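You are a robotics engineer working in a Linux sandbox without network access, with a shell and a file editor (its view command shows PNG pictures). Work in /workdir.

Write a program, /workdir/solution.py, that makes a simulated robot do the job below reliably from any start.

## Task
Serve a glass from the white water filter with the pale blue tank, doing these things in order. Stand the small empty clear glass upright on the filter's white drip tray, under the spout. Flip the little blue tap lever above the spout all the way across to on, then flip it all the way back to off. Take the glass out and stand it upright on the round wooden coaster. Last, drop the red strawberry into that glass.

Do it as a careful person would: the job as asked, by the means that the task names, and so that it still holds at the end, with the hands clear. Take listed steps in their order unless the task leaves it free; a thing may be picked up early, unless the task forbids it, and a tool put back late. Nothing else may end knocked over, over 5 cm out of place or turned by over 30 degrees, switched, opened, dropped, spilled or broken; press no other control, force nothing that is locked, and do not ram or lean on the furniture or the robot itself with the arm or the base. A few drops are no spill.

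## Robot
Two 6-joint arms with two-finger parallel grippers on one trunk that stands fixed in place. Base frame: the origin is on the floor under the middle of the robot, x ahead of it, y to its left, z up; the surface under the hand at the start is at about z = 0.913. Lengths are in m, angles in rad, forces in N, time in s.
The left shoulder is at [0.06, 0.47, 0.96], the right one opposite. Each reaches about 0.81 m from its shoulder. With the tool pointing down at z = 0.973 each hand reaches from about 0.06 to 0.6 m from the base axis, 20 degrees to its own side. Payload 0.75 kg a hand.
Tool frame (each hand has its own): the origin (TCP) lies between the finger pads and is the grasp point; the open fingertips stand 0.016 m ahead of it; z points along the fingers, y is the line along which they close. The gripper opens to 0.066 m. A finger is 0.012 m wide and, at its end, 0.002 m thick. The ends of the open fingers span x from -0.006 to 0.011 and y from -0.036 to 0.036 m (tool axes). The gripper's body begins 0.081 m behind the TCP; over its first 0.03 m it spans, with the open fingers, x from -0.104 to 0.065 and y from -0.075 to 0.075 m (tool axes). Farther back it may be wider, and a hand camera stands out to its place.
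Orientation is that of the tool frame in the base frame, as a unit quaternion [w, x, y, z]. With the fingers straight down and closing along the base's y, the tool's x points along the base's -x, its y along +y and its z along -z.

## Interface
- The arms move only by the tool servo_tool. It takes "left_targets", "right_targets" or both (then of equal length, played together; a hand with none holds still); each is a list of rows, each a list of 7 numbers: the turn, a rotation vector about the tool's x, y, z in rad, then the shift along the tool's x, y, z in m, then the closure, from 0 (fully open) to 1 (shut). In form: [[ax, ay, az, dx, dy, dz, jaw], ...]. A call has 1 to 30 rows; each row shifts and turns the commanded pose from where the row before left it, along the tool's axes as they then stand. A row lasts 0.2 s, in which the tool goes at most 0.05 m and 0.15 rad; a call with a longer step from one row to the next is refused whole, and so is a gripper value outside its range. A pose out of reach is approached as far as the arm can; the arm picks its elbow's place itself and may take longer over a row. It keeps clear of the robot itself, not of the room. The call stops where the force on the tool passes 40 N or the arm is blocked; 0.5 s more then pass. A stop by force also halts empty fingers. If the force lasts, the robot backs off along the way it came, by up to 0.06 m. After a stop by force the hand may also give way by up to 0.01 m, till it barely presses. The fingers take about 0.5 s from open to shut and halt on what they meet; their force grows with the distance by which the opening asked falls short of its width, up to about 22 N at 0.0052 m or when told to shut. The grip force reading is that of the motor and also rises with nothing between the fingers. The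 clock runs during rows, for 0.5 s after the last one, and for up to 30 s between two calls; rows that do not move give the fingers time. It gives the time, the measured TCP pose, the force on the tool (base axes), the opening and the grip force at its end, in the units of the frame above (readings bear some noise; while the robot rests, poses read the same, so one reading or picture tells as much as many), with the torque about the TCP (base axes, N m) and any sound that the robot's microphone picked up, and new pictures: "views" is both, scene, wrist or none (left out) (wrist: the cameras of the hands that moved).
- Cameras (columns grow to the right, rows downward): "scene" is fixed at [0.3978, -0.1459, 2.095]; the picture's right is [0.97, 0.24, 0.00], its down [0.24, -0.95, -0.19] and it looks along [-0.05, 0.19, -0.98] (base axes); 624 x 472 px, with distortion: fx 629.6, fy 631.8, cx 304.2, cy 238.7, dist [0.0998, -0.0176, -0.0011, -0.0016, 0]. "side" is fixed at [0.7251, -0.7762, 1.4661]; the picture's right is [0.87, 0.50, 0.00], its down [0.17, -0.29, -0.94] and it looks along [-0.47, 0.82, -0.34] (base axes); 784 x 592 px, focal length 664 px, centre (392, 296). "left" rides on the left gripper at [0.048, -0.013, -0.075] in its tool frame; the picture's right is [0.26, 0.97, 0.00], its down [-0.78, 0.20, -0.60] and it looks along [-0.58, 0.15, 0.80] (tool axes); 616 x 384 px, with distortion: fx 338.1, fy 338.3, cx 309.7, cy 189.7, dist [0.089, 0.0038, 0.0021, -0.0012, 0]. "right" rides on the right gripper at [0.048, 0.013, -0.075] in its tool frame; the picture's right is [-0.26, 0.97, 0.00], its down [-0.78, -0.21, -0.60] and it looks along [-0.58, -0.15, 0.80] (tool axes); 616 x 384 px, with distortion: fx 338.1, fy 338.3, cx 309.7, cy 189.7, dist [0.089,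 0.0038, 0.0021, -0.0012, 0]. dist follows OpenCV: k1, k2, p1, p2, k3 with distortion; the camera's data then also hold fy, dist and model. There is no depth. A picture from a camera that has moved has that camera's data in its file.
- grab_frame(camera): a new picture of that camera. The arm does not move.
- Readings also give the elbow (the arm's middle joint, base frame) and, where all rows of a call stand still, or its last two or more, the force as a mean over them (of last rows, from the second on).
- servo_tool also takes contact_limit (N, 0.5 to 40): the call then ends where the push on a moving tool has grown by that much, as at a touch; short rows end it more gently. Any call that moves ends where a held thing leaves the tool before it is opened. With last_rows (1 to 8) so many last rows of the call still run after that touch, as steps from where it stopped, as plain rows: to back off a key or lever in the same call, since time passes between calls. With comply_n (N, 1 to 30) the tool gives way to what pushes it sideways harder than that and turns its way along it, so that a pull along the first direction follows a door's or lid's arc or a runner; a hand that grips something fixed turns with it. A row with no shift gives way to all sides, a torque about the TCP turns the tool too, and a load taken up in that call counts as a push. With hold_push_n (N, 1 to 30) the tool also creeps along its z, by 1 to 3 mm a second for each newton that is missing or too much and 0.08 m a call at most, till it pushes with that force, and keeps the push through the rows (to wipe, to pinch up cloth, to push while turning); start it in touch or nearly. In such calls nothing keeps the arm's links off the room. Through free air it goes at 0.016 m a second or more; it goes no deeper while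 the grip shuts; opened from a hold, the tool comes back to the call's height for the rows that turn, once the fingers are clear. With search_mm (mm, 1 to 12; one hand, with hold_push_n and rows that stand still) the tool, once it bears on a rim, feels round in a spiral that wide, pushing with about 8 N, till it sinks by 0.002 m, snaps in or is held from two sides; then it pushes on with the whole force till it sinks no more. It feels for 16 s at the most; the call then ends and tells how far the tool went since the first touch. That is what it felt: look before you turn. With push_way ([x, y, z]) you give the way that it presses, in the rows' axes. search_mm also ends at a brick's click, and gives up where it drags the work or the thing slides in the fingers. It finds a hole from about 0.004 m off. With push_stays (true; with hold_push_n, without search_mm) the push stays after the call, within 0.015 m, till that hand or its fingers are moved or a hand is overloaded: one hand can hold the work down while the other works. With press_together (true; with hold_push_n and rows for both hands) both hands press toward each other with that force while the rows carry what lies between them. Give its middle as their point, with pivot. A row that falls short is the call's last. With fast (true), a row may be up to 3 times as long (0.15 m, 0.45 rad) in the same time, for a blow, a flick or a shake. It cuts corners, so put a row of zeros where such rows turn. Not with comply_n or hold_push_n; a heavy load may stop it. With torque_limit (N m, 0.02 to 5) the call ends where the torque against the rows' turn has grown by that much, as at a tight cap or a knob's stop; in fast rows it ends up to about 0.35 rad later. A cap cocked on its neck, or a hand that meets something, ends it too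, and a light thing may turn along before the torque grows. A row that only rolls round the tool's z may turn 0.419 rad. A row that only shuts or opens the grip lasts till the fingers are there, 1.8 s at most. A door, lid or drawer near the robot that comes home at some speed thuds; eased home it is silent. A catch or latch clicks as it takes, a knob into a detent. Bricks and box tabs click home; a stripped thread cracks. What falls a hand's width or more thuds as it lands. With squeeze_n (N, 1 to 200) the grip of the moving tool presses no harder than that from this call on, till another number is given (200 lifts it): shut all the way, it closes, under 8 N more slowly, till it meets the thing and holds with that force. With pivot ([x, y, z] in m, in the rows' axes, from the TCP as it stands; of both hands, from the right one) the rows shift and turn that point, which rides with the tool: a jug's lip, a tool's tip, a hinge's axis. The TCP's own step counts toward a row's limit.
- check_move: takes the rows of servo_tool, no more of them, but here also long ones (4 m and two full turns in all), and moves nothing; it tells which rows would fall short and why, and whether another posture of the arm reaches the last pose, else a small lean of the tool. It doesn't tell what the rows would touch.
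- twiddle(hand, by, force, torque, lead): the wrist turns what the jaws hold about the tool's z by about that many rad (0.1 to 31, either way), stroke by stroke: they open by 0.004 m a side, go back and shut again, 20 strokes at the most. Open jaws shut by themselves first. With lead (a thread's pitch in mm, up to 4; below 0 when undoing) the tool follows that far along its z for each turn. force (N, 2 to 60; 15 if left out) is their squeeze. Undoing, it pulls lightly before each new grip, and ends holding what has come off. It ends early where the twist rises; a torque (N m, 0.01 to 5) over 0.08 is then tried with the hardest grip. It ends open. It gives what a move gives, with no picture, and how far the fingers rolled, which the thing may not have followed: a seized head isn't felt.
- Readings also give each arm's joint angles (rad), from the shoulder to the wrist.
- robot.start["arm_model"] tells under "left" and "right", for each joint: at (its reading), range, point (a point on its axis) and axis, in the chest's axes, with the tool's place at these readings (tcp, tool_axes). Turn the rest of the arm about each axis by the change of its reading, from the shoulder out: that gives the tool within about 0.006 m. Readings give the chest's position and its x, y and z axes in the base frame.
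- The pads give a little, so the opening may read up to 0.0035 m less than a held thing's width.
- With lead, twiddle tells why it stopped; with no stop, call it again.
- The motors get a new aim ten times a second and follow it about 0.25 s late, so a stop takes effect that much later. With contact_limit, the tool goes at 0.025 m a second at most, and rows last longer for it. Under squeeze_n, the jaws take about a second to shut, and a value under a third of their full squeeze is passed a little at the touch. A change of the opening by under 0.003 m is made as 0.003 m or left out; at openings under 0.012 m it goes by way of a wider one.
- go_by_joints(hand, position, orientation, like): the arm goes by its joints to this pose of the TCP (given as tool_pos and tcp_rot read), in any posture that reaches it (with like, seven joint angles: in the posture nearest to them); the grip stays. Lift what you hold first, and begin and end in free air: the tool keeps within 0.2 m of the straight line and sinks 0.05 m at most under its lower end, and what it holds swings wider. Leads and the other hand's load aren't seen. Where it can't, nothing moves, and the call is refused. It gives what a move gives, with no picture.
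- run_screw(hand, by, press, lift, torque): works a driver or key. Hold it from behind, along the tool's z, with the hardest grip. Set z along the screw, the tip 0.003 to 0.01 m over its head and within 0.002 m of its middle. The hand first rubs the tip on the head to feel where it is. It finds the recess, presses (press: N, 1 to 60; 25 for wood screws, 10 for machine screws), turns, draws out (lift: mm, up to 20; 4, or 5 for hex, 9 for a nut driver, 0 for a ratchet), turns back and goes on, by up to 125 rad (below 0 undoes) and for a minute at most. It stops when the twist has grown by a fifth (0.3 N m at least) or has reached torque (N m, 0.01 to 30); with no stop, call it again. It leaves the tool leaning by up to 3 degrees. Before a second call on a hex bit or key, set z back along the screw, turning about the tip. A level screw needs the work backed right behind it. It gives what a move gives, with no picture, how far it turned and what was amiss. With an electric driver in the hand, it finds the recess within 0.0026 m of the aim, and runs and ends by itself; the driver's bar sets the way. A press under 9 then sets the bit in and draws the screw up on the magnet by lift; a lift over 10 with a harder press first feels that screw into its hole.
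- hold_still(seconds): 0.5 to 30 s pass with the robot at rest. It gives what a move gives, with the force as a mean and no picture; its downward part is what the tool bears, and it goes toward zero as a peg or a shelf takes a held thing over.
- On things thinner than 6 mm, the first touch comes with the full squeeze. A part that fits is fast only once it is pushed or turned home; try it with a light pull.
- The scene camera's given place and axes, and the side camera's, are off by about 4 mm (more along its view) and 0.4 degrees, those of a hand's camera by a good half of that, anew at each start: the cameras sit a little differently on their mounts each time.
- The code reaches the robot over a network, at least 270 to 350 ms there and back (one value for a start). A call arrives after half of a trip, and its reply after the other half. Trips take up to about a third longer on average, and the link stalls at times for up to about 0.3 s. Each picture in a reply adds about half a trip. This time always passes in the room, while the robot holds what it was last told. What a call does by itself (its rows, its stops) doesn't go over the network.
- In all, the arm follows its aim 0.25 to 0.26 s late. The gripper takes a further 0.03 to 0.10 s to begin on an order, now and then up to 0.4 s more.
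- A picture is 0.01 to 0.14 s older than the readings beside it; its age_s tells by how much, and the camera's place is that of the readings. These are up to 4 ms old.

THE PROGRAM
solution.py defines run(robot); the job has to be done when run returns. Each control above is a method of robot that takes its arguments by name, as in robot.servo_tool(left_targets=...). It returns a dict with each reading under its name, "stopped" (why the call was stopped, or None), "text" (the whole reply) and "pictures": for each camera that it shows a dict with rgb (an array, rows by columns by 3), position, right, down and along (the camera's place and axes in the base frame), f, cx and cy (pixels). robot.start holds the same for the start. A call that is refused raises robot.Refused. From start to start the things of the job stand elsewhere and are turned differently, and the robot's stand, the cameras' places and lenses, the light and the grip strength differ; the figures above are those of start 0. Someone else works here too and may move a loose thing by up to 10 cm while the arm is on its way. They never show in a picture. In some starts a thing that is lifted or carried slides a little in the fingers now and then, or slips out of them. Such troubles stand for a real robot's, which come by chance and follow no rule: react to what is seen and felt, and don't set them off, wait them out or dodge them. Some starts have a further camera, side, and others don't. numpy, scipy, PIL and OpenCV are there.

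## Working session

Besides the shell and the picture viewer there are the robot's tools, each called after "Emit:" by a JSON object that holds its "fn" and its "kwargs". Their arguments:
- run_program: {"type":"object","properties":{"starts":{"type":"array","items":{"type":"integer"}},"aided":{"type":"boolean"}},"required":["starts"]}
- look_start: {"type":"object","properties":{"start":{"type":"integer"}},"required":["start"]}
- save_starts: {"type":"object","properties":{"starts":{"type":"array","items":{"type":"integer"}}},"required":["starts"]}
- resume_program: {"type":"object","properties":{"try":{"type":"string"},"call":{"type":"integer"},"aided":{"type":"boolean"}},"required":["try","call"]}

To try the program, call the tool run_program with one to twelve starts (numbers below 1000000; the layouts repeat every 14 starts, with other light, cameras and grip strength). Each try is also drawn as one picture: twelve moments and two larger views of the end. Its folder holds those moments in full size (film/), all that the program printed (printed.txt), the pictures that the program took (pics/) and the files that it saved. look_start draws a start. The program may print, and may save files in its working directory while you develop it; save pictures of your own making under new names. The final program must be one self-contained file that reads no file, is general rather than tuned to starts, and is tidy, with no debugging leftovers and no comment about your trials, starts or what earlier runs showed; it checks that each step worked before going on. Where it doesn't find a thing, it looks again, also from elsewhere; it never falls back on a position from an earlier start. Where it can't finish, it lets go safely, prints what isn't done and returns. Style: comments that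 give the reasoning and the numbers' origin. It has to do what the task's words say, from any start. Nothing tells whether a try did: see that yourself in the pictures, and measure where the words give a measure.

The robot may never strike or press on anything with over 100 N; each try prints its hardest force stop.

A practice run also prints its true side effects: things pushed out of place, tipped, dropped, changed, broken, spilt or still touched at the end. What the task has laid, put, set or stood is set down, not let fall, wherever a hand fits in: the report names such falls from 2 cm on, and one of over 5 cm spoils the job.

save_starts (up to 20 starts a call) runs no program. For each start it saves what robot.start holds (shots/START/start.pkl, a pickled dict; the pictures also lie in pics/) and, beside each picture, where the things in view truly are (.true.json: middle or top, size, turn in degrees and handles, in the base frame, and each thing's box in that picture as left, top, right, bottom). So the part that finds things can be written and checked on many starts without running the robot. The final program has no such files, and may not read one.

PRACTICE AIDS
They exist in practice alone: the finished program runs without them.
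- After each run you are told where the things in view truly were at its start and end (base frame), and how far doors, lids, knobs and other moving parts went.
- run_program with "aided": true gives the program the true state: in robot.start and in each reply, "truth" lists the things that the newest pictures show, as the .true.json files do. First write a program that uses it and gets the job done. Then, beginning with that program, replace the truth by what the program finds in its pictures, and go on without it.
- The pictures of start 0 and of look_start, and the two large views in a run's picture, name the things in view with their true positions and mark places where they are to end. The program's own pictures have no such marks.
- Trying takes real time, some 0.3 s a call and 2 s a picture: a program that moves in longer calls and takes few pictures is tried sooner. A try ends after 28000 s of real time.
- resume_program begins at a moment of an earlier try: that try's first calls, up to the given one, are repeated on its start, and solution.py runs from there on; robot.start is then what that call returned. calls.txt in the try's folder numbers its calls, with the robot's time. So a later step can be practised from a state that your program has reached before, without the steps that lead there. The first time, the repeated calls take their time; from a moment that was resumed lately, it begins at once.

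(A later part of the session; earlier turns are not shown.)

```bash
cd /workdir; cat src/f_plan.py
```

```text
# ---------------------------------------------------------------------------------- planning

def hand_balls(side, width):
    """Balls that fill the hand, as rows of x, y, z and radius in the tool frame; fingertips first."""
    finger = np.array([[3, 3, 9, 7], [2, 8, -10, 12], [11, 13, -35, 12], [-15, 16, -35, 13],
                       [13, 22, -62, 18], [-20, 22, -62, 18]]) / 1000 + (0, width / 2, 0, 0)
    fingers = np.stack([finger, finger * (1, -1, 1, 1)], 1).reshape(-1, 4)
    rail = [[x, y, -102, 24] for x in (-14, 8) for y in (-54, 0, 54)]
    camera = [[53, -14 if side == "left" else 14, -82, 12]]
    housing = [[-88, y, -117, 26] for y in (-10, 10)] + [[-55, 0, -118, 18]]
    wrist = [[0, 0, -150, 36], [0, 0, -200, 36]]
    return np.vstack([fingers, np.array(rail + camera + housing + wrist) / 1000])


def box_gap(points, low, high):
    out = np.maximum(np.array(low) - points, points - np.array(high))
    return np.linalg.norm(np.maximum(out, 0), axis=-1) + np.minimum(out.max(-1), 0)


def cylinder_gap(points, foot, radius, height):
    out = np.stack([np.linalg.norm(points[..., :2] - foot[:2], axis=-1) - radius,
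                    points[..., 2] - foot[2] - height], -1)
    return np.linalg.norm(np.maximum(out, 0), axis=-1) + np.minimum(out.max(-1), 0)


class Thing:
    """A loose, round thing.  `foot` is the middle of its underside, or None while it is lost."""

    def __init__(self, name, radius, height, shape=cylinder, colour=None):
        self.name, self.radius, self.height = name, radius, height
        self.shape, self.colour = shape, colour
        self.foot = None
        self.not_at = []  # places where a wrist camera has looked for it in vain

    def outline(self, foot=None):
        return self.shape(self.foot if foot is None else foot, self.radius, self.height)

    def balls(self):
        """Balls that about fill it, with its foot as the origin."""
        small = 0.012
        centres = [ring(6) * (self.radius - small) + UP * z for z in (small, self.height - small)]
        return np.c_[np.vstack(centres), np.full(12, small)]


class Grip:
    """A way of holding a thing.  Its stations are the place of the thing's foot and the hand's yaw."""

    def __init__(self, hand, thing, dip, offset, opening):
        """`offset` leads from the TCP to the foot: ahead, to the left and up."""
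        self.hand, self.thing, self.dip, self.opening = hand, thing, dip, opening
        self.offset = np.array(offset, float)

    def pose(self, station, back=0.0):
        """The hand's pose at a station, or `back` before it on the way in.

        The way in is steeper than the fingers, which keeps the thing in the camera's view."""
        yaw, slope = station[3], self.dip + 15 * DEG
        away = back * np.array([-np.cos(slope), 0, np.sin(slope)])
        return aim(yaw, self.dip), station[:3] + rot_z(yaw) @ (away - self.offset)

    def station(self):
        """The station at which the hand truly is."""
        axes, position = self.hand.true_pose()
        yaw = np.arctan2(axes[0, 1], -axes[1, 1])
        return np.r_[position + axes @ aim(0, self.dip).T @ self.offset, yaw]

    def holds_at(self, foot):
        """Take note of where the thing truly sits in the hand."""
        axes, position = self.hand.true_pose()
        self.offset = aim(0, self.dip) @ axes.T @ (foot - position)

    def load(self):
        balls = self.thing.balls()
        return np.c_[(balls[:, :3] + self.offset) @ aim(0, self.dip), balls[:, 3]]


class Room:
    """What is known to stand on the counter, and how near a hand would come to it."""

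    CLUTTER_TOP = COUNTER_Z + 0.19  # heights are not seen from above: take that of a tall jug
    WAY_IN = 0.13  # a hand is steered by its camera from this far before a thing

    def __init__(self):
        self.filter = self.counter = None
        self.glass = Thing("glass", GLASS_R, GLASS_H)
        self.coaster = Thing("coaster", COASTER_R, COASTER_Z - COUNTER_Z, colour=woodiness)
        self.berry = Thing("strawberry", BERRY_R, BERRY_H, ellipsoid, redness)

    def things(self, but=None):
        return [t for t in (self.glass, self.coaster, self.berry) if t.foot is not None and t.name != but]

    def outlines(self):
        return [self.filter.corners(part) for part in FILTER_BOXES] + [t.outline() for t in self.things()]

    def tray_gap(self, points):
        """How far points lie beside the filter's foot, as seen from above."""
        low, high = FILTER_BOXES["tray"]
        return box_gap(self.filter.to_own(points)[..., :2], low[:2], high[:2])

    def support(self, points):
        """The height of what a thing would stand on at these points."""
        level = np.where(self.tray_gap(points) < 0, TRAY_Z, COUNTER_Z)
        if self.coaster.foot is None:
            return level
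        on_coaster = np.linalg.norm((points - self.coaster.foot)[..., :2], axis=-1) < COASTER_R
        return np.where(on_coaster, COASTER_Z, level)

    def free_spots(self):
        """Places on the bare counter, within reach of both hands, where a thing may be put by."""
        spots = np.mgrid[0.33:0.52:0.035, -0.21:0.22:0.035, COUNTER_Z:COUNTER_Z + 1].reshape(3, -1).T
        gaps = [self.tray_gap(spots)] + [self.counter.grid.value(gap, spots) - 0.015
                                         for gap in (self.counter.clutter_gap, self.counter.edge_gap)]
        gaps += [cylinder_gap(spots, t.foot, t.radius, t.height) for t in self.things("glass")]
        return list(spots[np.min(gaps, axis=0) > GLASS_R + 0.02])

    # ------------------------------------------------------------------------------ costs

    def crowding(self, poses, balls, but=None, low_balls=0, margin=0.0):
        """Cost of each pose for coming near things; infinite where a ball would touch one.

        The first `low_balls` are meant to come close to what they are over."""
        axes, positions = poses
        centres, radii = positions[:, None] + np.einsum("nij,bj->nbi", axes, balls[:, :3]), balls[:, 3]
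        own = self.filter.to_own(centres)
        gaps = [(box_gap(own, *box), 0.022, part == "tray")
                for part, box in FILTER_BOXES.items() if part != but]
        gaps += [(cylinder_gap(centres, t.foot, t.radius, t.height), 0.03, t is self.coaster)
                 for t in self.things(but)]
        gaps.append((centres[..., 2] - COUNTER_Z, 0.025, True))
        cost = 0
        for gap, wanted, flat in gaps:
            gap = (gap - radii)[:, low_balls if flat else 0:].min(1)
            cost = cost + np.where(gap < 0.003, np.inf, 3 * ramp(gap, wanted + margin, 0) ** 2)
        # The clutter's outlines are too wide rather than too narrow, so they only cost.
        beside = self.counter.grid.value(self.counter.clutter_gap, centres)
        gap = (np.hypot(beside, np.maximum(centres[..., 2] - self.CLUTTER_TOP, 0)) - radii).min(1)
        return cost + 12 * ramp(gap, 0.04 + margin, -0.03) ** 2

    def costs(self, grip, poses, loaded=False):
        """Cost of each pose, and the side of its stop that the wrist's roll is on there."""
        poses = tuple(np.array(part) for part in zip(*poses))
        load = grip.load() if loaded else np.zeros((0, 4))
        balls = np.vstack([load, hand_balls(grip.hand.side, grip.opening)])
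        joints = grip.hand.joints_for(*poses)
        return (grip.hand.strain(joints) + self.crowding(poses, balls, grip.thing.name, len(load) + 4),
                np.sign(joints[:, 5]))

    def ways_in(self, grip, foot, yaws=np.arange(-100, 101, 10) * DEG):
        """The yaws from which the grip can be brought to a place, as (cost, yaw, side), best first."""
        backs = 0, 0.03, 0.07, self.WAY_IN
        poses = [grip.pose(np.r_[foot, yaw], back) for yaw in yaws for back in backs]
        costs, sides = (a.reshape(len(yaws), -1) for a in self.costs(grip, poses))
        costs = np.where(np.ptp(sides, axis=1) == 0, costs.max(1), np.inf)
        return sorted(way for way in zip(costs, yaws, sides[:, 0]) if way[0] < np.inf)

    def route(self, grip, start, end):
        """The cheapest way to carry between stations, straight or by a corner: (cost, stations)."""
        rises = (0, 0.03, 0.06) if abs(end[2] - start[2]) > 0.03 else (0,)
        best = np.inf, None
        for shift in itertools.product((0, -0.05, -0.1, -0.16, 0.05, 0.1), (0, -0.07, 0.07), rises, [0]):
            corners = np.array([start, (start + end) / 2 + shift, end])
            lengths = np.linalg.norm(np.diff(corners, axis=0) * (1, 1, 1, 0.15), axis=1)
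            if 3 * lengths.sum() >= best[0]:
                continue
            path = np.vstack([np.linspace(a, b, int(length / 0.012) + 2)[1:]
                              for a, b, length in zip(corners, corners[1:], lengths)])
            costs, sides = self.costs(grip, [grip.pose(station) for station in path], True)
            cost = 3 * lengths.sum() + costs.max() / 2 + costs.mean()
            if cost < best[0] and np.ptp(sides) == 0:
                best = cost, path
        return best

    def passage(self, hand, start, end):
        """Postures to swing through to the posture `end`, the shoulder drawn back as need be."""
        options = []
        for lift in np.array([0, 15, 30, 45]) * DEG:
            back = np.array([0, -lift, 0, 0, 0, 0])
            corners = [start, start + back, end + back, end] if lift else [start, end]
            # Legs are kept short so that the robot has no room to choose a way of its own.
            path = [q for a, b in zip(corners, corners[1:])
                    for q in np.linspace(a, b, int(abs(b - a).max() / 1.1) + 2)[1:]]
            poses = [hand.pose(q) for a, b in zip(corners, corners[1:]) for q in np.linspace(a, b, 25)]
            costs = self.crowding(tuple(np.array(part) for part in zip(*poses)),
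                                  hand_balls(hand.side, OPEN_WIDTH), margin=0.04)
            options.append((np.minimum(costs, 50).max() + np.minimum(costs, 50).mean() + 2 * lift, path))
        return min(options, key=lambda option: option[0])[1]


def pairings(here, there):
    """Pairs of ways in that the wrist can join without passing its stop, as (cost, yaw, yaw)."""
    return sorted((cost_a + cost_b + 0.2 * abs(yaw_a - yaw_b), yaw_a, yaw_b)
                  for cost_a, yaw_a, side_a in here for cost_b, yaw_b, side_b in there
                  if side_a == side_b)
```

```bash
cd /workdir; sed -n 1,330p src/g_job.py
```

```text
# ---------------------------------------------------------------------------------- the job

GRIP_DEPTH = 0.022  # the fingers hold the glass this far under its rim
CARRY_Z = (TRAY_Z + FILTER_BOXES["nozzle"][0][2] - GLASS_H) / 2  # as clear of tray as of nozzle
LEVER_GAP = 0.024  # the fingers' opening round the lever: room to go in, and little idle travel
BERRY_SQUEEZE = 4  # newtons; soft fruit dents from about 7


class Job:
    def __init__(self, robot):
        self.robot, self.room = robot, Room()
        self.hands = [Hand(robot, side) for side in ("left", "right")]
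        self.grip = None  # the grip with which a hand is at a thing, or holds it
        self.holding = False
        self.flipped_on = False

    # ------------------------------------------------------------------------------ looking

    def picture(self, camera):
        view = View(self.robot.grab_frame(camera=camera)["pictures"][camera])
        for hand in self.hands:
            axes, position = hand.true_pose()
            for *centre, radius in hand_balls(hand.side, hand.width()):
                view.hide(ellipsoid(position + axes @ centre - UP * radius, radius, 2 * radius), 6)
        return view

    def look(self, hand):
        return hand.look(self.room.counter, self.room.outlines())

    def survey(self):
        """Map the counter from above, and find the filter and whatever is lost."""
        room = self.room
        for hand in self.hands:
            self.park(hand)
        view = self.picture("scene")
        others = (self.picture(camera) for camera in self.robot.start["pictures"])
        found = (find_filter(v) for v in itertools.chain([view], others))
        room.filter = next(filter(None, found), room.filter)
        if room.filter is None:
            raise Trouble("no camera shows the water filter")
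        self.glance(view)
        room.counter = Counter(view, room.outlines())
        if room.glass.foot is None:
            room.glass.foot = self.likeliest_glass(view)
            room.counter = Counter(view, room.outlines())

    def glance(self, view):
        """Bring the coaster and the strawberry up to date from the overhead picture."""
        middle = np.array([0.42, 0, COUNTER_Z])
        for thing in (self.room.coaster, self.room.berry):
            places = find_outline(view, thing.colour, thing.outline(middle), middle, 0.55, 0.002, 4)
            ranked = [(score * roundness(view, foot + UP * thing.height / 2, thing.radius), *foot)
                      for score, foot in places
                      if foot[0] < 0.75 and all(apart(foot, p) > 0.02 for p in thing.not_at)]
            score, *foot = max(ranked, default=(0,))
            # Only a clear sight overrules what is known: an arm or the glass may be over the thing.
            if score > (0.25 if thing.foot is None else 0.55):
                if thing.foot is None or apart(foot, thing.foot) > 0.012:
                    thing.foot = np.array(foot)

    def likeliest_glass(self, view):
        """Where the overhead picture shows a rim over bare counter; a wrist camera has to confirm it."""
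        room, grid = self.room, work_grid(0.0015)
        points = np.dstack([grid.x, grid.y, np.zeros_like(grid.x)])
        bare = ((grid.x < 0.72) & (room.tray_gap(points) > 0.02)
                & (room.counter.grid.value(room.counter.clutter_gap, points) > 0.02)
                & (room.counter.grid.value(room.counter.edge_gap, points) > 0.025))
        for place in room.glass.not_at:
            bare &= grid.distance(place) > 0.03
        score, foot = grid.peaks(ring_scores(view, grid, COUNTER_Z + GLASS_H) * bare, COUNTER_Z, 1, 0)[0]
        return foot if score > 0.22 else None

    def spot_glass(self, view, near, reach):
        room, best = self.room, (0, None)
        for part in ("spout", "nozzle"):
            view.hide(room.filter.corners(part), 3)
        grid = Grid.around(near, reach + 0.035, 0.001)
        support = room.support(np.dstack([grid.x, grid.y, np.zeros_like(grid.x)]))
        within = grid.distance(near) <= reach
        for level in np.unique(support[within]):
            scores = ring_scores(view, grid, level + GLASS_H) * (within & (support == level))
            for score, top in grid.peaks(scores, level + GLASS_H, 2, 0.01):
                edges, middle = fit_rim(view, top, 0)
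                if score + edges > best[0]:  # the level is surer than the height from the rim's size
                    best = score + edges, view.on_level(view.pixels(middle), top[2])[0] - UP * GLASS_H
        self._q = best[0]
        return best[1] if best[0] > 0.85 else None

    def spot(self, thing, view, near, reach=0.13):
        """The thing's foot if a wrist picture shows it within `reach`, which allows for a shove."""
        if thing is self.room.glass:
            return self.spot_glass(view, near, reach)
        if thing is self.room.coaster and self.room.glass.foot is not None:
            view.hide(self.room.glass.outline(), 3)
        near = at_height(near, COUNTER_Z if thing is self.room.coaster else self.room.support(near))
        for reach, step in ((reach, 0.0015), (0.01, 0.0007)):  # the outline depends on the place
            score, near = find_outline(view, thing.colour, thing.outline(near), near, reach, step)[0]
        return near if score > 0.62 else None

    def follow(self, thing, view):
        """Find the thing again in a wrist picture and tell how far it has moved."""
        foot, before = self.spot(thing, view, thing.foot), thing.foot
        thing.foot = foot
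        if foot is None:
            thing.not_at.append(before)
            raise Trouble(f"the {thing.name} is not where it was")
        return apart(foot, before)

    def follow_tray(self, view):
        """Place the filter by the dark ring round its grille, if the picture shows that."""
        place = self.room.filter
        grid = Grid.around(place.origin, GRILLE_R + 0.025, 0.001)
        scores = ring_scores(view, grid, TRAY_Z, GRILLE_R) * (grid.distance(place.origin) < 0.015)
        score, middle = grid.peaks(scores, 0, 1, 0)[0]
        if score > 0.35:
            place.origin = middle
        return score > 0.35

    def locate(self, thing):
        """Make sure that a place is known for the thing: from above, else by the wrist cameras."""
        if thing.foot is None:
            self.survey()
        spots = [self.room.filter.origin] + [(0.42, y, 0) for y in (0, -0.2, 0.2, -0.36, 0.36)]
        for spot in spots if thing.foot is None else []:
            spot = at_height(spot, COUNTER_Z)
            grips = [Grip(hand, thing, 40 * DEG, (0, 0, -0.14), OPEN_WIDTH) for hand in self.hands]
            ways = [(*way, grip) for grip in grips for way in self.room.ways_in(grip, spot)]
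            if ways:
                _, yaw, _, grip = min(ways, key=lambda way: way[0])
                self.travel(grip.hand, grip.pose(np.r_[spot, yaw], 0.11))
                thing.foot = self.spot(thing, self.look(grip.hand), spot, 0.18)
            if thing.foot is not None:
                break
        if thing.foot is None:
            raise Trouble(f"no camera shows the {thing.name}")

    # ------------------------------------------------------------------------------ getting about

    def withdraw(self):
        """Back off from the thing that a hand is at, the way it came."""
        grip, self.grip = self.grip, None
        if grip is not None:
            station = grip.station()
            grip.hand.move(grip.pose(station, 0.03), look=False)
            grip.hand.move(grip.pose(station, 0.11), step=0.025)

    def swing(self, hand, joints):
        self.withdraw()
        if abs(joints - hand.read_joints()).max() > 3 * DEG:
            for posture in self.room.passage(hand, hand.read_joints(), joints):
                hand.swing(posture)

    def park(self, hand):
        self.swing(hand, hand.home)

    def travel(self, hand, pose):
        """Bring a hand to a pose in free air, with the other one out of its way."""
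        for other in self.hands:
            if other is not hand:
                self.park(other)
        self.swing(hand, hand.joints_for(*pose))

    def close_in(self, grip, yaw, backs, find, side_tolerance):
        """Bring the fingers round a thing in steps; `find` gives its foot in each new picture."""
        hand, thing = grip.hand, grip.thing
        self.travel(hand, grip.pose(np.r_[thing.foot, yaw], self.room.WAY_IN))
        view = self.look(hand)
        if not view.matched:
            raise Trouble("the wrist picture does not match the counter")
        if find(view) > 0.025 or not self.room.ways_in(grip, thing.foot, [yaw]):
            raise Trouble(f"the {thing.name} is not quite where it was thought to be")
        if abs(hand.width() - grip.opening) > 0.003:
            hand.set_fingers(grip.opening)
        self.grip = grip
        for back in backs:
            for _ in range(3):
                hand.move(grip.pose(np.r_[thing.foot, yaw], back))
                if find(self.look(hand)) > 0.01:
                    raise Trouble(f"the {thing.name} has moved")
                goal = grip.pose(np.r_[thing.foot, yaw], back)[1]
                miss = abs((hand.true_pose()[1] - goal) @ rot_z(yaw))
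                # Far out there is time to make up for a miss in the next step.
                if (miss < np.array([0.003, side_tolerance, 0.003]) + 0.1 * back).all():
                    break
            if miss.max() > 0.006 + 0.1 * back:
                raise Trouble(f"the hand does not get to the {thing.name}")

    # ------------------------------------------------------------------------------ carrying

    def grips(self, thing):
        """The ways of holding a thing.  Only flat ones pass under the spout; steep ones reach near."""
        if thing is self.room.glass:
            return [Grip(hand, thing, dip * DEG, (0.004, 0, GRIP_DEPTH - GLASS_H), OPEN_WIDTH)
                    for hand in self.hands for dip in (25, 30, 35, 45)]
        # The fruit's middle goes 6 mm ahead of the TCP, which keeps the fingertips off the counter.
        return [Grip(hand, thing, dip, 0.006 * aim(0, dip)[:, 2] - UP * BERRY_H / 2, 0.052)
                for hand in self.hands for dip in np.array([50, 60, 75]) * DEG]

    def lifted(self, thing, foot, yaw):
        """The station from which a carry starts or at which it ends."""
        if thing is self.room.glass:
            return np.r_[foot[:2], CARRY_Z, yaw]
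        return np.r_[foot + UP * 0.035, yaw]

    def plan(self, thing, start, end):
        """The best way for one hand to take a thing from start to end: (cost, grip, yaw, yaw)."""
        room = self.room
        options = [(*pair, grip) for grip in self.grips(thing)
                   for pair in pairings(room.ways_in(grip, start), room.ways_in(grip, end))[:3]]
        best = np.inf, None, None, None
        for cost, yaw, end_yaw, grip in sorted(options, key=lambda option: option[0])[:10]:
            if cost < best[0]:
                cost += room.route(grip, self.lifted(thing, start, yaw), self.lifted(thing, end, end_yaw))[0]
                if cost < best[0]:
                    best = cost, grip, yaw, end_yaw
        return best

    def relay_spot(self, thing, end):
        """A free spot at which the thing can change hands or grips on its way: (cost, spot)."""
        room, grips = self.room, self.grips(thing)
        ends = [[room.ways_in(grip, place)[:8] for grip in grips] for place in (thing.foot, end)]
        options = []
        for spot in room.free_spots():
            ways = [room.ways_in(grip, spot) for grip in grips]
            options.append((sum(min((pair[0] for a, b in zip(side, ways) for pair in pairings(a, b)[:1]),
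                                    default=np.inf) for side in ends)
                            + 3 * (apart(thing.foot, spot) + apart(spot, end)), spot))
        spots = [spot for cost, spot in sorted(options, key=lambda option: option[0])[:4] if cost < np.inf]
        return min(((self.plan(thing, thing.foot, spot)[0] + self.plan(thing, spot, end)[0], spot)
                    for spot in spots), key=lambda option: option[0], default=(np.inf, None))

    def pick(self, grip, yaw):
        hand, thing = grip.hand, grip.thing
        is_glass = thing is self.room.glass
        backs = (0.095, 0.068, 0.045, 0.028, 0.013, 0) if is_glass else (0.085, 0.05, 0.022, 0)
        self.close_in(grip, yaw, backs, lambda view: self.follow(thing, view), 0.0015 if is_glass else 0.003)
        grip.holds_at(thing.foot)
        grip.offset[1] = 0  # the fingers centre it
        if is_glass:  # 12 mm under its width gives the full squeeze
            hand.set_fingers(2 * GLASS_R - 0.012, look=True)
        else:
            hand.set_fingers(0, BERRY_SQUEEZE, look=True)
        self.holding = True
        self.check_hold(self.look(hand))

    def still_held(self):
        """Whether the fingers stand as wide as the thing; their pads give by some millimetres."""
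        return abs(self.grip.hand.width() + 0.004 - 2 * self.grip.thing.radius) < 0.0055

    def check_hold(self, view):
        """See that the thing is still in the fingers, and where it sits there."""
        grip, thing = self.grip, self.grip.thing
        if not self.still_held():
            raise Trouble(f"the {thing.name} is not in the fingers")
        thing.foot = grip.station()[:3]
        if thing is self.room.glass:
            for part in ("spout", "nozzle"):
                view.hide(self.room.filter.corners(part), 3)
            edges, middle = fit_rim(view, thing.foot + UP * GLASS_H, 0.016)
            if edges > 0.46:
                thing.foot = middle - UP * GLASS_H
                grip.holds_at(thing.foot)

    def go_with_load(self, stations, **options):
        grip = self.grip
        grip.hand.move(*(grip.pose(station) for station in stations), **options)
        grip.thing.foot = grip.station()[:3]
        view = self.look(grip.hand)
        self.check_hold(view)
        return view

    def carry(self, target, yaw, watch):
        """Take what is held to above `target()` in short legs; `watch` sees each leg's picture."""
        room, grip, thing = self.room, self.grip, self.grip.thing
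        for _ in range(4):
            planned, here = target(), grip.station()
            start = self.lifted(thing, thing.foot, here[3]) if here[2] < CARRY_Z - 0.004 else here
            cost, path = room.route(grip, start, self.lifted(thing, planned, yaw))
            for _, other, _ in room.ways_in(grip, planned)[:12] if path is None else []:
                if path is None:
                    yaw, path = other, room.route(grip, start, self.lifted(thing, planned, other))[1]
            if path is None:
                raise Trouble(f"this grip does not get the {thing.name} to its place")
            for leg in [[start]] + np.array_split(path, (len(path) + 3) // 4):
                watch(self.go_with_load(leg, step=0.015))
                if apart(target(), planned) > 0.012:
                    break
            else:
                return yaw
        raise Trouble(f"the place for the {thing.name} keeps moving")

    def set_down(self, place, yaw):
        """Lower the held thing until what is under it stops the hand, and let go."""
        grip, place = self.grip, at_height(place, self.room.support(place))
        for height in (0.005, -0.004, -0.008, -0.012, -0.016):
            self.go_with_load([np.r_[place + UP * height, yaw]], step=0.005, in_air=height > 0)
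            if height < 0 and grip.thing.foot[2] > place[2] + height + 0.0025:
                break
        grip.thing.foot = at_height(grip.thing.foot, place[2])
        self.holding = False
        grip.hand.set_fingers(grip.opening)
        self.withdraw()
        self.follow(grip.thing, self.look(grip.hand))

    def fetch(self, thing, target, watch):
        """Pick the thing up and bring it over `target()`, by way of a free spot if need be."""
        self.withdraw()
        self.locate(thing)
        self.glance(self.picture("scene"))
        cost, grip, yaw, end_yaw = self.plan(thing, thing.foot, target())
        relay_cost, spot = self.relay_spot(thing, target()) if cost > 5 else (np.inf, None)
        if relay_cost + 2 < cost:
            _, grip, yaw, end_yaw = self.plan(thing, thing.foot, spot)
            self.pick(grip, yaw)
            self.set_down(spot, self.carry(lambda: spot, end_yaw, lambda view: None))
            cost, grip, yaw, end_yaw = self.plan(thing, thing.foot, target())
        if grip is None:
            raise Trouble(f"no hand gets the {thing.name} to its place")
        self.pick(grip, yaw)
        return self.carry(target, end_yaw, watch)

    def recover(self):
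        """After trouble: put down what is held, on a free spot if one can be reached, and back off."""
        grip = self.grip
        if self.holding and self.still_held():
            here = grip.station()
            try:
                spots = [s for s in self.room.free_spots() if self.room.ways_in(grip, s)]
```

```bash
cd /workdir; sed -n 331,800p src/g_job.py
```

```text
                spot = min(spots, key=lambda s: apart(s, here), default=here[:3])
                self.set_down(spot, self.carry(lambda: spot, here[3], lambda view: None))
            except Trouble:
                if self.holding and self.still_held():
                    self.set_down(grip.station()[:3], grip.station()[3])
        if self.holding:
            self.holding = False
            grip.thing.foot = at_height(grip.thing.foot, self.room.support(grip.thing.foot))
            grip.hand.set_fingers(grip.opening)
        self.withdraw()

    # ------------------------------------------------------------------------------ the steps

    def under_spout(self):
        return at_height(self.room.filter.origin, TRAY_Z)

    def glass_is_at(self, place, tolerance):
        foot = self.room.glass.foot
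        return foot is not None and apart(foot, place) < tolerance

    def glass_to_tray(self):
        # The stream is 14 mm across at most and the glass 53 mm inside: 12 mm off leaves room.
        if not self.glass_is_at(self.under_spout(), 0.012):
            seen = []
            yaw = self.fetch(self.room.glass, self.under_spout,
                             lambda view: seen.append(self.follow_tray(view)))
            if not any(seen[-3:]):
                self.recover()
                self.survey()
                raise Trouble("the tray is not where it was")
            self.set_down(self.under_spout(), yaw)
            if not self.glass_is_at(self.under_spout(), 0.012):
                raise Trouble("the glass does not stand under the spout")

    def see_lever(self, view):
        """Which way the lever leans.  Its place also tells the filter's, which slides when pushed."""
        place = self.room.filter
        fits = {state: find_outline(view, blueness, place.lever(state), place.origin, 0.018, 0.0004)[0]
                for state in LEVER_LEANS}
        state = max(fits, key=lambda state: fits[state][0])
        if fits[state][0] < 0.55:
            return None
        if self.room.glass.foot is not None and self.room.support(self.room.glass.foot) == TRAY_Z:
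            self.room.glass.foot = self.room.glass.foot + fits[state][1] - place.origin
        place.origin = fits[state][1]
        return state

    def push_lever(self, grip, yaw, state):
        """Push the lever with the inside of a finger until it snaps over to this state.

        It snaps once it is past upright.  The first push is as far as the finger must go for
        that, and 4 mm more, by which the soft arm gives; more would only shove the filter."""
        hand, place = grip.hand, self.room.filter
        for extra in np.arange(0.004, 0.026, 0.003):
            shift = np.sign(LEVER_LEANS[state]) * (LEVER_GAP / 2 + extra)
            hand.move(grip.pose(np.r_[place.to_room(LEVER_PIVOT + (shift, 0, 0)), yaw]),
                      step=0.008, in_air=False)
            clicked = "click" in hand.reply["text"]
            seen = self.see_lever(self.look(hand))
            if seen == state or (clicked and seen in (None, "half way")):
                return
        raise Trouble(f"the lever does not go to {state}")

    def work_lever(self):
        room, place = self.room, self.room.filter
        if not self.flipped_on:
            self.glass_to_tray()
        lever = Thing("lever", 0.005, 0.023)
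        lever.foot = place.to_room(LEVER_PIVOT + (0.005, 0, 0))
        # From the side, so that the fingers close along the lever's way; they meet its top 5 mm.
        yaws = place.yaw + np.array([-80, -72, -64, -56, 56, 64, 72, 80]) * DEG
        grips = [Grip(hand, lever, dip, 0.004 * aim(0, dip)[:, 2] - UP * 0.019, LEVER_GAP)
                 for hand in self.hands for dip in np.array([30, 40, 50]) * DEG]
        ways = [(*way, grip) for grip in grips
                for way in room.ways_in(grip, lever.foot + place.axes[:, 0] * 0.01, yaws)]
        if not ways:
            raise Trouble("no hand gets to the lever")
        _, yaw, _, grip = min(ways, key=lambda way: way[0])

        def find(view):
            before, state = lever.foot, self.see_lever(view)
            if state is None:
                raise Trouble("the lever is not to be seen")
            lever.foot = place.to_room(LEVER_PIVOT + (0.015 * LEVER_LEANS[state], 0, 0))
            return apart(before, lever.foot)

        self.close_in(grip, yaw, (0.07, 0.035, 0.015, 0), find, 0.003)
        if not self.flipped_on:
            self.push_lever(grip, yaw, "on")
            self.flipped_on = True
        self.push_lever(grip, yaw, "off")
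        grip.hand.move(grip.pose(np.r_[place.to_room(LEVER_PIVOT + (0.005, 0, 0)), yaw]), look=False)
        self.withdraw()
        if self.see_lever(self.look(grip.hand)) != "off":
            raise Trouble("the lever is not seen to be off")

    def on_coaster(self):
        return at_height(self.room.coaster.foot, COASTER_Z)

    def watch_coaster(self, view):
        """Follow the coaster while the glass is on its way; near it, it has to show."""
        room = self.room
        foot = self.spot(room.coaster, view, room.coaster.foot)
        if foot is not None:
            room.coaster.foot = foot
        return foot is not None

    def glass_to_coaster(self):
        room = self.room
        self.locate(room.coaster)
        # The coaster's radius is 19 mm more than the glass's.
        if not self.glass_is_at(room.coaster.foot, 0.014):
            seen = []
            yaw = self.fetch(room.glass, self.on_coaster, lambda view: seen.append(self.watch_coaster(view)))
            if not any(seen[-2:]):
                room.coaster.foot = None
                raise Trouble("the coaster is not where it was")
            self.set_down(room.coaster.foot, yaw)
            self.watch_coaster(self.look(next(h for h in self.hands if abs(h.read_joints() - h.home).max() > 0.1)))
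            if not self.glass_is_at(room.coaster.foot, 0.014):
                raise Trouble("the glass does not stand well on the coaster")

    def over_glass(self):
        """Where the strawberry is let go: just in the glass's mouth, the fingertips over its rim."""
        return self.room.glass.foot + UP * (GLASS_H - 0.003)

    def berry_to_glass(self):
        room = self.room
        self.glass_to_coaster()

        def watch(view):
            foot = self.spot_glass(view, room.glass.foot, 0.03)
            if foot is not None:
                room.glass.foot = foot

        yaw = self.fetch(room.berry, self.over_glass, watch)
        grip = self.grip
        for height in (0.015, 0):
            watch(self.go_with_load([np.r_[self.over_glass() + UP * height, yaw]]))
        self.holding = False
        grip.hand.set_fingers(0.042)
        room.berry.foot = None
        self.withdraw()
        self.look(grip.hand)


def run(robot):
    job = Job(robot)
    steps = [("find the things", job.survey),
             ("stand the glass on the tray", job.glass_to_tray),
             ("flip the lever on and off", job.work_lever),
             ("stand the glass on the coaster", job.glass_to_coaster),
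             ("drop the strawberry into the glass", job.berry_to_glass)]
    tries = 0
    while steps and tries < 6:
        name, step = steps[0]
        try:
            job.recover()
            step()
            steps, tries = steps[1:], 0
        except Trouble as trouble:
            print(f"Trying to {name}: {trouble}.")
            tries += 1
    job.recover()
    for hand in job.hands:
        job.park(hand)
    print("Not done: " + "; ".join(name for name, _ in steps) + "." if steps else "Done.")
```

```bash
cd /workdir; cat dev/trace.py dev/tr.sh dev/see.py dev/logs.py dev/t_co.py dev/t_lev.py dev/build.sh; ls runs; cat dev/t_scene3.py dev/shots.py
```

```text
import pickle, sys, time, traceback
np.set_printoptions(suppress=True, precision=1, linewidth=200)
_LOG=[]; _T=open('trace.txt','w')
def _p(*a): print(*a,file=_T,flush=True)
def _tr(h,name):
    for t in h.reply.get('truth',[]) or []:
        if t['name']==name: return t
def _wrap(cls,name,after=None,before=None):
    f=getattr(cls,name)
    def g(*a,**k):
        if before: before(*a,**k)
        r=f(*a,**k)
        if after: after(r,*a,**k)
        return r
    setattr(cls,name,g)
def _mv(self,*poses,**k): self._goal=poses[-1]
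def _look(v,job,h):
    A,p=h.true_pose(); rep=h.reply; goal=getattr(h,'_goal',None); h._goal=None; r=job.room
    who='<'.join(f.name for f in traceback.extract_stack()[-3:-7:-1] if f.name not in('g','run','<lambda>'))
    _LOG.append(dict(tag=who,side=h.side,key=int(v.rgb.sum()),position=v.position,axes=v.axes,lens=v.lens,dist=v.dist,free=v.free.copy()>0,pose=(A,p),width=h.width(),truth=rep.get('truth'),filter=(r.filter.origin,r.filter.yaw),glass=r.glass.foot,coaster=r.coaster.foot,berry=r.berry.foot,holding=job.holding))
    _LOG[-1]['free']=np.packbits(_LOG[-1]['free'])
    s='' if goal is None else f'miss {(p-goal[1])*1e3} {np.linalg.norm(turn_vector(A@goal[0].T))/DEG:.1f}'
    _p(f'#{len(_LOG)-1} {who} {h.side[0]} t{rep["clock"]:.0f}','' if v.matched else 'NOMATCH',f'p {np.round(p*1e3).astype(int)} err {h.error[:3]/DEG}{h.error[3:]*1e3}',s,f'F{np.linalg.norm(rep[h.side+"_force"]):.0f} w{h.width()*1e3:.1f}/{rep[h.side+"_gripper_force"]:.0f}',rep.get('heard') or '',(_tr(h,'water filter tap') or {}).get('now','') if 'lever' in who else '')
_wrap(Hand,'move',before=_mv); _wrap(Job,'look',after=_look)
_last={}
def _note(name):
    f=globals()[name]
    def g(*a,**k):
        r=f(*a,**k); _last.setdefault(name,[]).append(r); return r
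    globals()[name]=g
_note('fit_rim'); _note('find_outline')
def _clear(*a,**k): _last.clear()
def _d(a,b): return None if a is None else (a-b)[:2]*1e3
_wrap(Job,'spot_glass',before=_clear,after=lambda r,j,v,near,reach:_p('    glass',_d(r,near),[round(x[0],2) for x in _last.get('fit_rim',[])],'q',np.round(getattr(j,'_q',0),2)))
_wrap(Job,'spot',before=_clear,after=lambda r,j,t,v,near,*a:t is j.room.glass or _p('   ',t.name,_d(r,near),[round(x[0][0],2) for x in _last['find_outline']]))
_wrap(Job,'see_lever',before=_clear,after=lambda r,j,v:_p('    lever',r,[round(x[0][0],2) for x in _last['find_outline']],j.room.filter.origin*1e3))
_wrap(Job,'check_hold',before=_clear,after=lambda r,j,v:_last and _p('    hold',round(_last['fit_rim'][0][0],2),j.grip.offset*1e3,'foot',j.room.glass.foot*1e3))
_wrap(Job,'follow_tray',after=lambda r,j,v:_p('    tray',r,j.room.filter.origin*1e3))
_wrap(Job,'pick',before=lambda j,g,yaw:_p('PICK',g.thing.name,g.hand.side,round(g.dip/DEG),round(yaw/DEG),g.thing.foot*1e3))
_wrap(Job,'carry',before=lambda j,t,yaw,w:_p('CARRY',t()*1e3,round(yaw/DEG)))
_wrap(Job,'survey',after=lambda r,j:_p('SURVEY',j.room.filter.origin*1e3,round(j.room.filter.yaw/DEG,1),[(t.name,t.foot*1e3) for t in j.room.things()]))
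_wrap(Hand,'swing',before=lambda h,q:_p('  swing',h.side[0],np.round(q/DEG).astype(int)))
_Tinit=Trouble.__init__
def _ti(self,*a): _Tinit(self,*a); _p('TROUBLE',*a)
Trouble.__init__=_ti
_run=run
def run(robot):
    try: _run(robot)
    finally: pickle.dump(_LOG,open('log.pkl','wb'))
#!/bin/bash
# usage: tr.sh run [from [to]]  : compact trace
sed -E 's/err \[[^]]*\]\[[^]]*\]//; s/ +/ /g; s/\[ /[/g; s/<[a-z_<]*//; s/array//g' /workdir/runs/$1*/trace.txt | grep -v '^ swing' | awk '/^ /{printf " |%s",$0;next}{printf "\n%s",$0}' | sed -n "${2:-1},${3:-\$}p" | cut -c1-${W:-190}
from logs import *
from mont import mont
import sys
L=load_log(sys.argv[1]); ims=[]
for k in sys.argv[2:]:
    l=L[int(k)]; v=view_of(l); im=v.rgb[...,::-1].copy()
    if l['glass'] is not None: draw(v,im,cylinder(l['glass']+UP*GLASS_H,GLASS_R,0))
    if l['coaster'] is not None: draw(v,im,cylinder(l['coaster']+UP*.006,COASTER_R,0),(255,0,0))
    draw(v,im,cylinder(at_height(l['filter'][0],TRAY_Z),GRILLE_R,0),(0,0,255))
    cv2.putText(im,f"{k} {l['tag'][:30]}",(5,18),0,0.6,(0,255,0),2); ims.append(im)
n=len(ims); mont(ims,'/workdir/pics/a.png',min(n,3) if n<=9 else 4,616 if n<=2 else 500 if n<=9 else 420)
import pickle,numpy as np,cv2,glob
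from sol import *
np.set_printoptions(suppress=True,linewidth=200,precision=1)
def load_log(r):
    import os
    f=glob.glob(f'/workdir/runs/{r}*/log.pkl')[0]; L=pickle.load(open(f,'rb'))
    if L and 'key' in L[0]:
        P={}
        for p in glob.glob(os.path.dirname(f)+'/pics/*.png'):
            i=cv2.imread(p)[...,::-1].copy(); P[int(i.sum())]=i
        for l in L:
            l['rgb']=P[l['key']]; l['free']=np.unpackbits(l['free']).reshape(l['rgb'].shape[:2])*np.uint8(255)
    return L
def view_of(l):
    v=View.__new__(View)
    for k in ('position','axes','lens','dist','free'): setattr(v,k,l[k].copy())
    v.rgb=l['rgb']; return v
def draw(v,im,pts,col=(0,255,0)):
    for u in v.pixels(pts).reshape(-1,2): cv2.circle(im,(int(round(u[0])),int(round(u[1]))),1,col,-1)
def shaded(v):
    im=v.rgb[...,::-1].copy(); im[v.free==0]=im[v.free==0]//2+np.uint8([60,0,60]); return im
from logs import *
import sys
for r in sys.argv[1:]:
  for k,l in enumerate(load_log(r)):
    if l['coaster'] is None or l['glass'] is None or apart(l['coaster'],l['glass'])>.09 or 'berry' in l['tag'] or (l['holding'] and l['width']<.04): continue
    if k>90: break
    o=[]
    for hide in (0,.035,.085):
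        v=view_of(l); c=l['coaster']
        if hide: v.hide(cylinder(l['glass'],GLASS_R,hide),3)
        s,p=find_outline(v,woodiness,cylinder(c,COASTER_R,.006),c,.13,.0015)[0]; o.append(f'{s:.2f} {(p-c)[:2]*1e3}')
    v=view_of(l); px=v.sample(v.rgb,(c+ring(24)*.04+UP*.006)[None])[0]; w=woodiness(px); 
    print(r,k,round(apart(l['coaster'],l['glass'])*1e3),' | '.join(o),px[np.argsort(px[:,0])[-6]])
from logs import *
class H: pass
D=[]
for l in load_log('009'):
    if not l['tag'].startswith(('lever','narrow','in','push','out')): continue
    v=view_of(l); f=Filter(*l['filter'][0][:2],l['filter'][1]); A,p=l['pose']
    h=H(); h.width=lambda:l['width']; v.free[:]=255
    for o in Hand.finger_outlines(h): v.hide(o@A.T+p,3)
    T={t['name']:t for t in l['truth'] or []}
    D.append((l['tag'],v,f,T['water filter tap']['now']*DEG))
def out(f,lean,d): return f.to_room(box_corners((-d[0],-d[1],d[2]),(d[0],d[1],d[3]))@rot_y(lean).T+LEVER_PIVOT)
def sc(d): return np.mean([find_outline(v,blueness,out(f,LEVER_LEAN-a,d),f.origin,.009,.0003)[0][0] for _,v,f,a in D[1::2]])
d=np.array([3.5,4,4,23])/1e3

for t,v,f,a in D:
    r=[find_outline(v,blueness,out(f,lean,d),f.origin,.015,.0003)[0] for lean in (LEVER_LEAN,0,-LEVER_LEAN)]
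    print(t,round(a/DEG),[(round(s,2),((q-f.origin)[:2]*1e3).round(1).tolist()) for s,q in r])
#!/bin/bash
cd /workdir; cat src/*.py > dev/sol.py; cat dev/sol.py $@ > solution.py
002_start0
003_start0
004_start1
004_start12
004_start7
007_start0
008_start0
009_start0
010_start0
011_start0
011_start2
from logs import *
from shots import *
def ball(foot,r,h):
    return np.vstack([cylinder(foot+UP*h*(.5+.5*np.sin(a)),r*np.cos(a),0) for a in np.linspace(-1.3,1.3,7)])
ring=np.array([heading(a) for a in np.arange(36)*np.pi/18])
def feats(v,p,r,z,gap):
    lg=np.log(np.float32(v.rgb)+10)
    t=v.sample(lg,at_height(p,z)+np.array([.25*r,.5*r,r-gap,r+gap])[:,None,None]*ring)
    mid=np.median(t[:3].reshape(-1,3),0); d=np.linalg.norm(t-mid,axis=2)
    return np.mean(d[:3]),np.mean(d[3]-d[2]>.25)
C=[[],[]];B=[[],[]]
for s in ALL:
    d,T=load(s); v=View(d['pictures']['scene']); near=np.array([.42,0,COUNTER_Z])
    for k,(sc,p) in enumerate(find_outline(v,woodiness,cylinder(near,COASTER_R,.006),near,.55,.002,4)):
        if sc>.5: C[k>0].append((sc,*feats(v,p,COASTER_R,COASTER_Z,.005)))
    for k,(sc,p) in enumerate(find_outline(v,redness,ball(near,BERRY_R,BERRY_H),near,.55,.0015,4)):
        if sc>.5 and p[0]<.8: B[k>0].append((sc,*feats(v,p,BERRY_R,COUNTER_Z+.017,.003)))
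for X in (*C,*B): print(len(X),np.percentile(X,[0,10,50,90,100],axis=0).T*100)
import pickle,json,glob,os
def load(s):
    d=pickle.load(open(f'/workdir/shots/{s}/start.pkl','rb')); T={t['name']:t for t in json.load(open(f'/workdir/shots/{s}/pics/000_scene.true.json'))['things']}
    return d,T
ALL=sorted(int(os.path.basename(p)) for p in glob.glob('/workdir/shots/*'))
```

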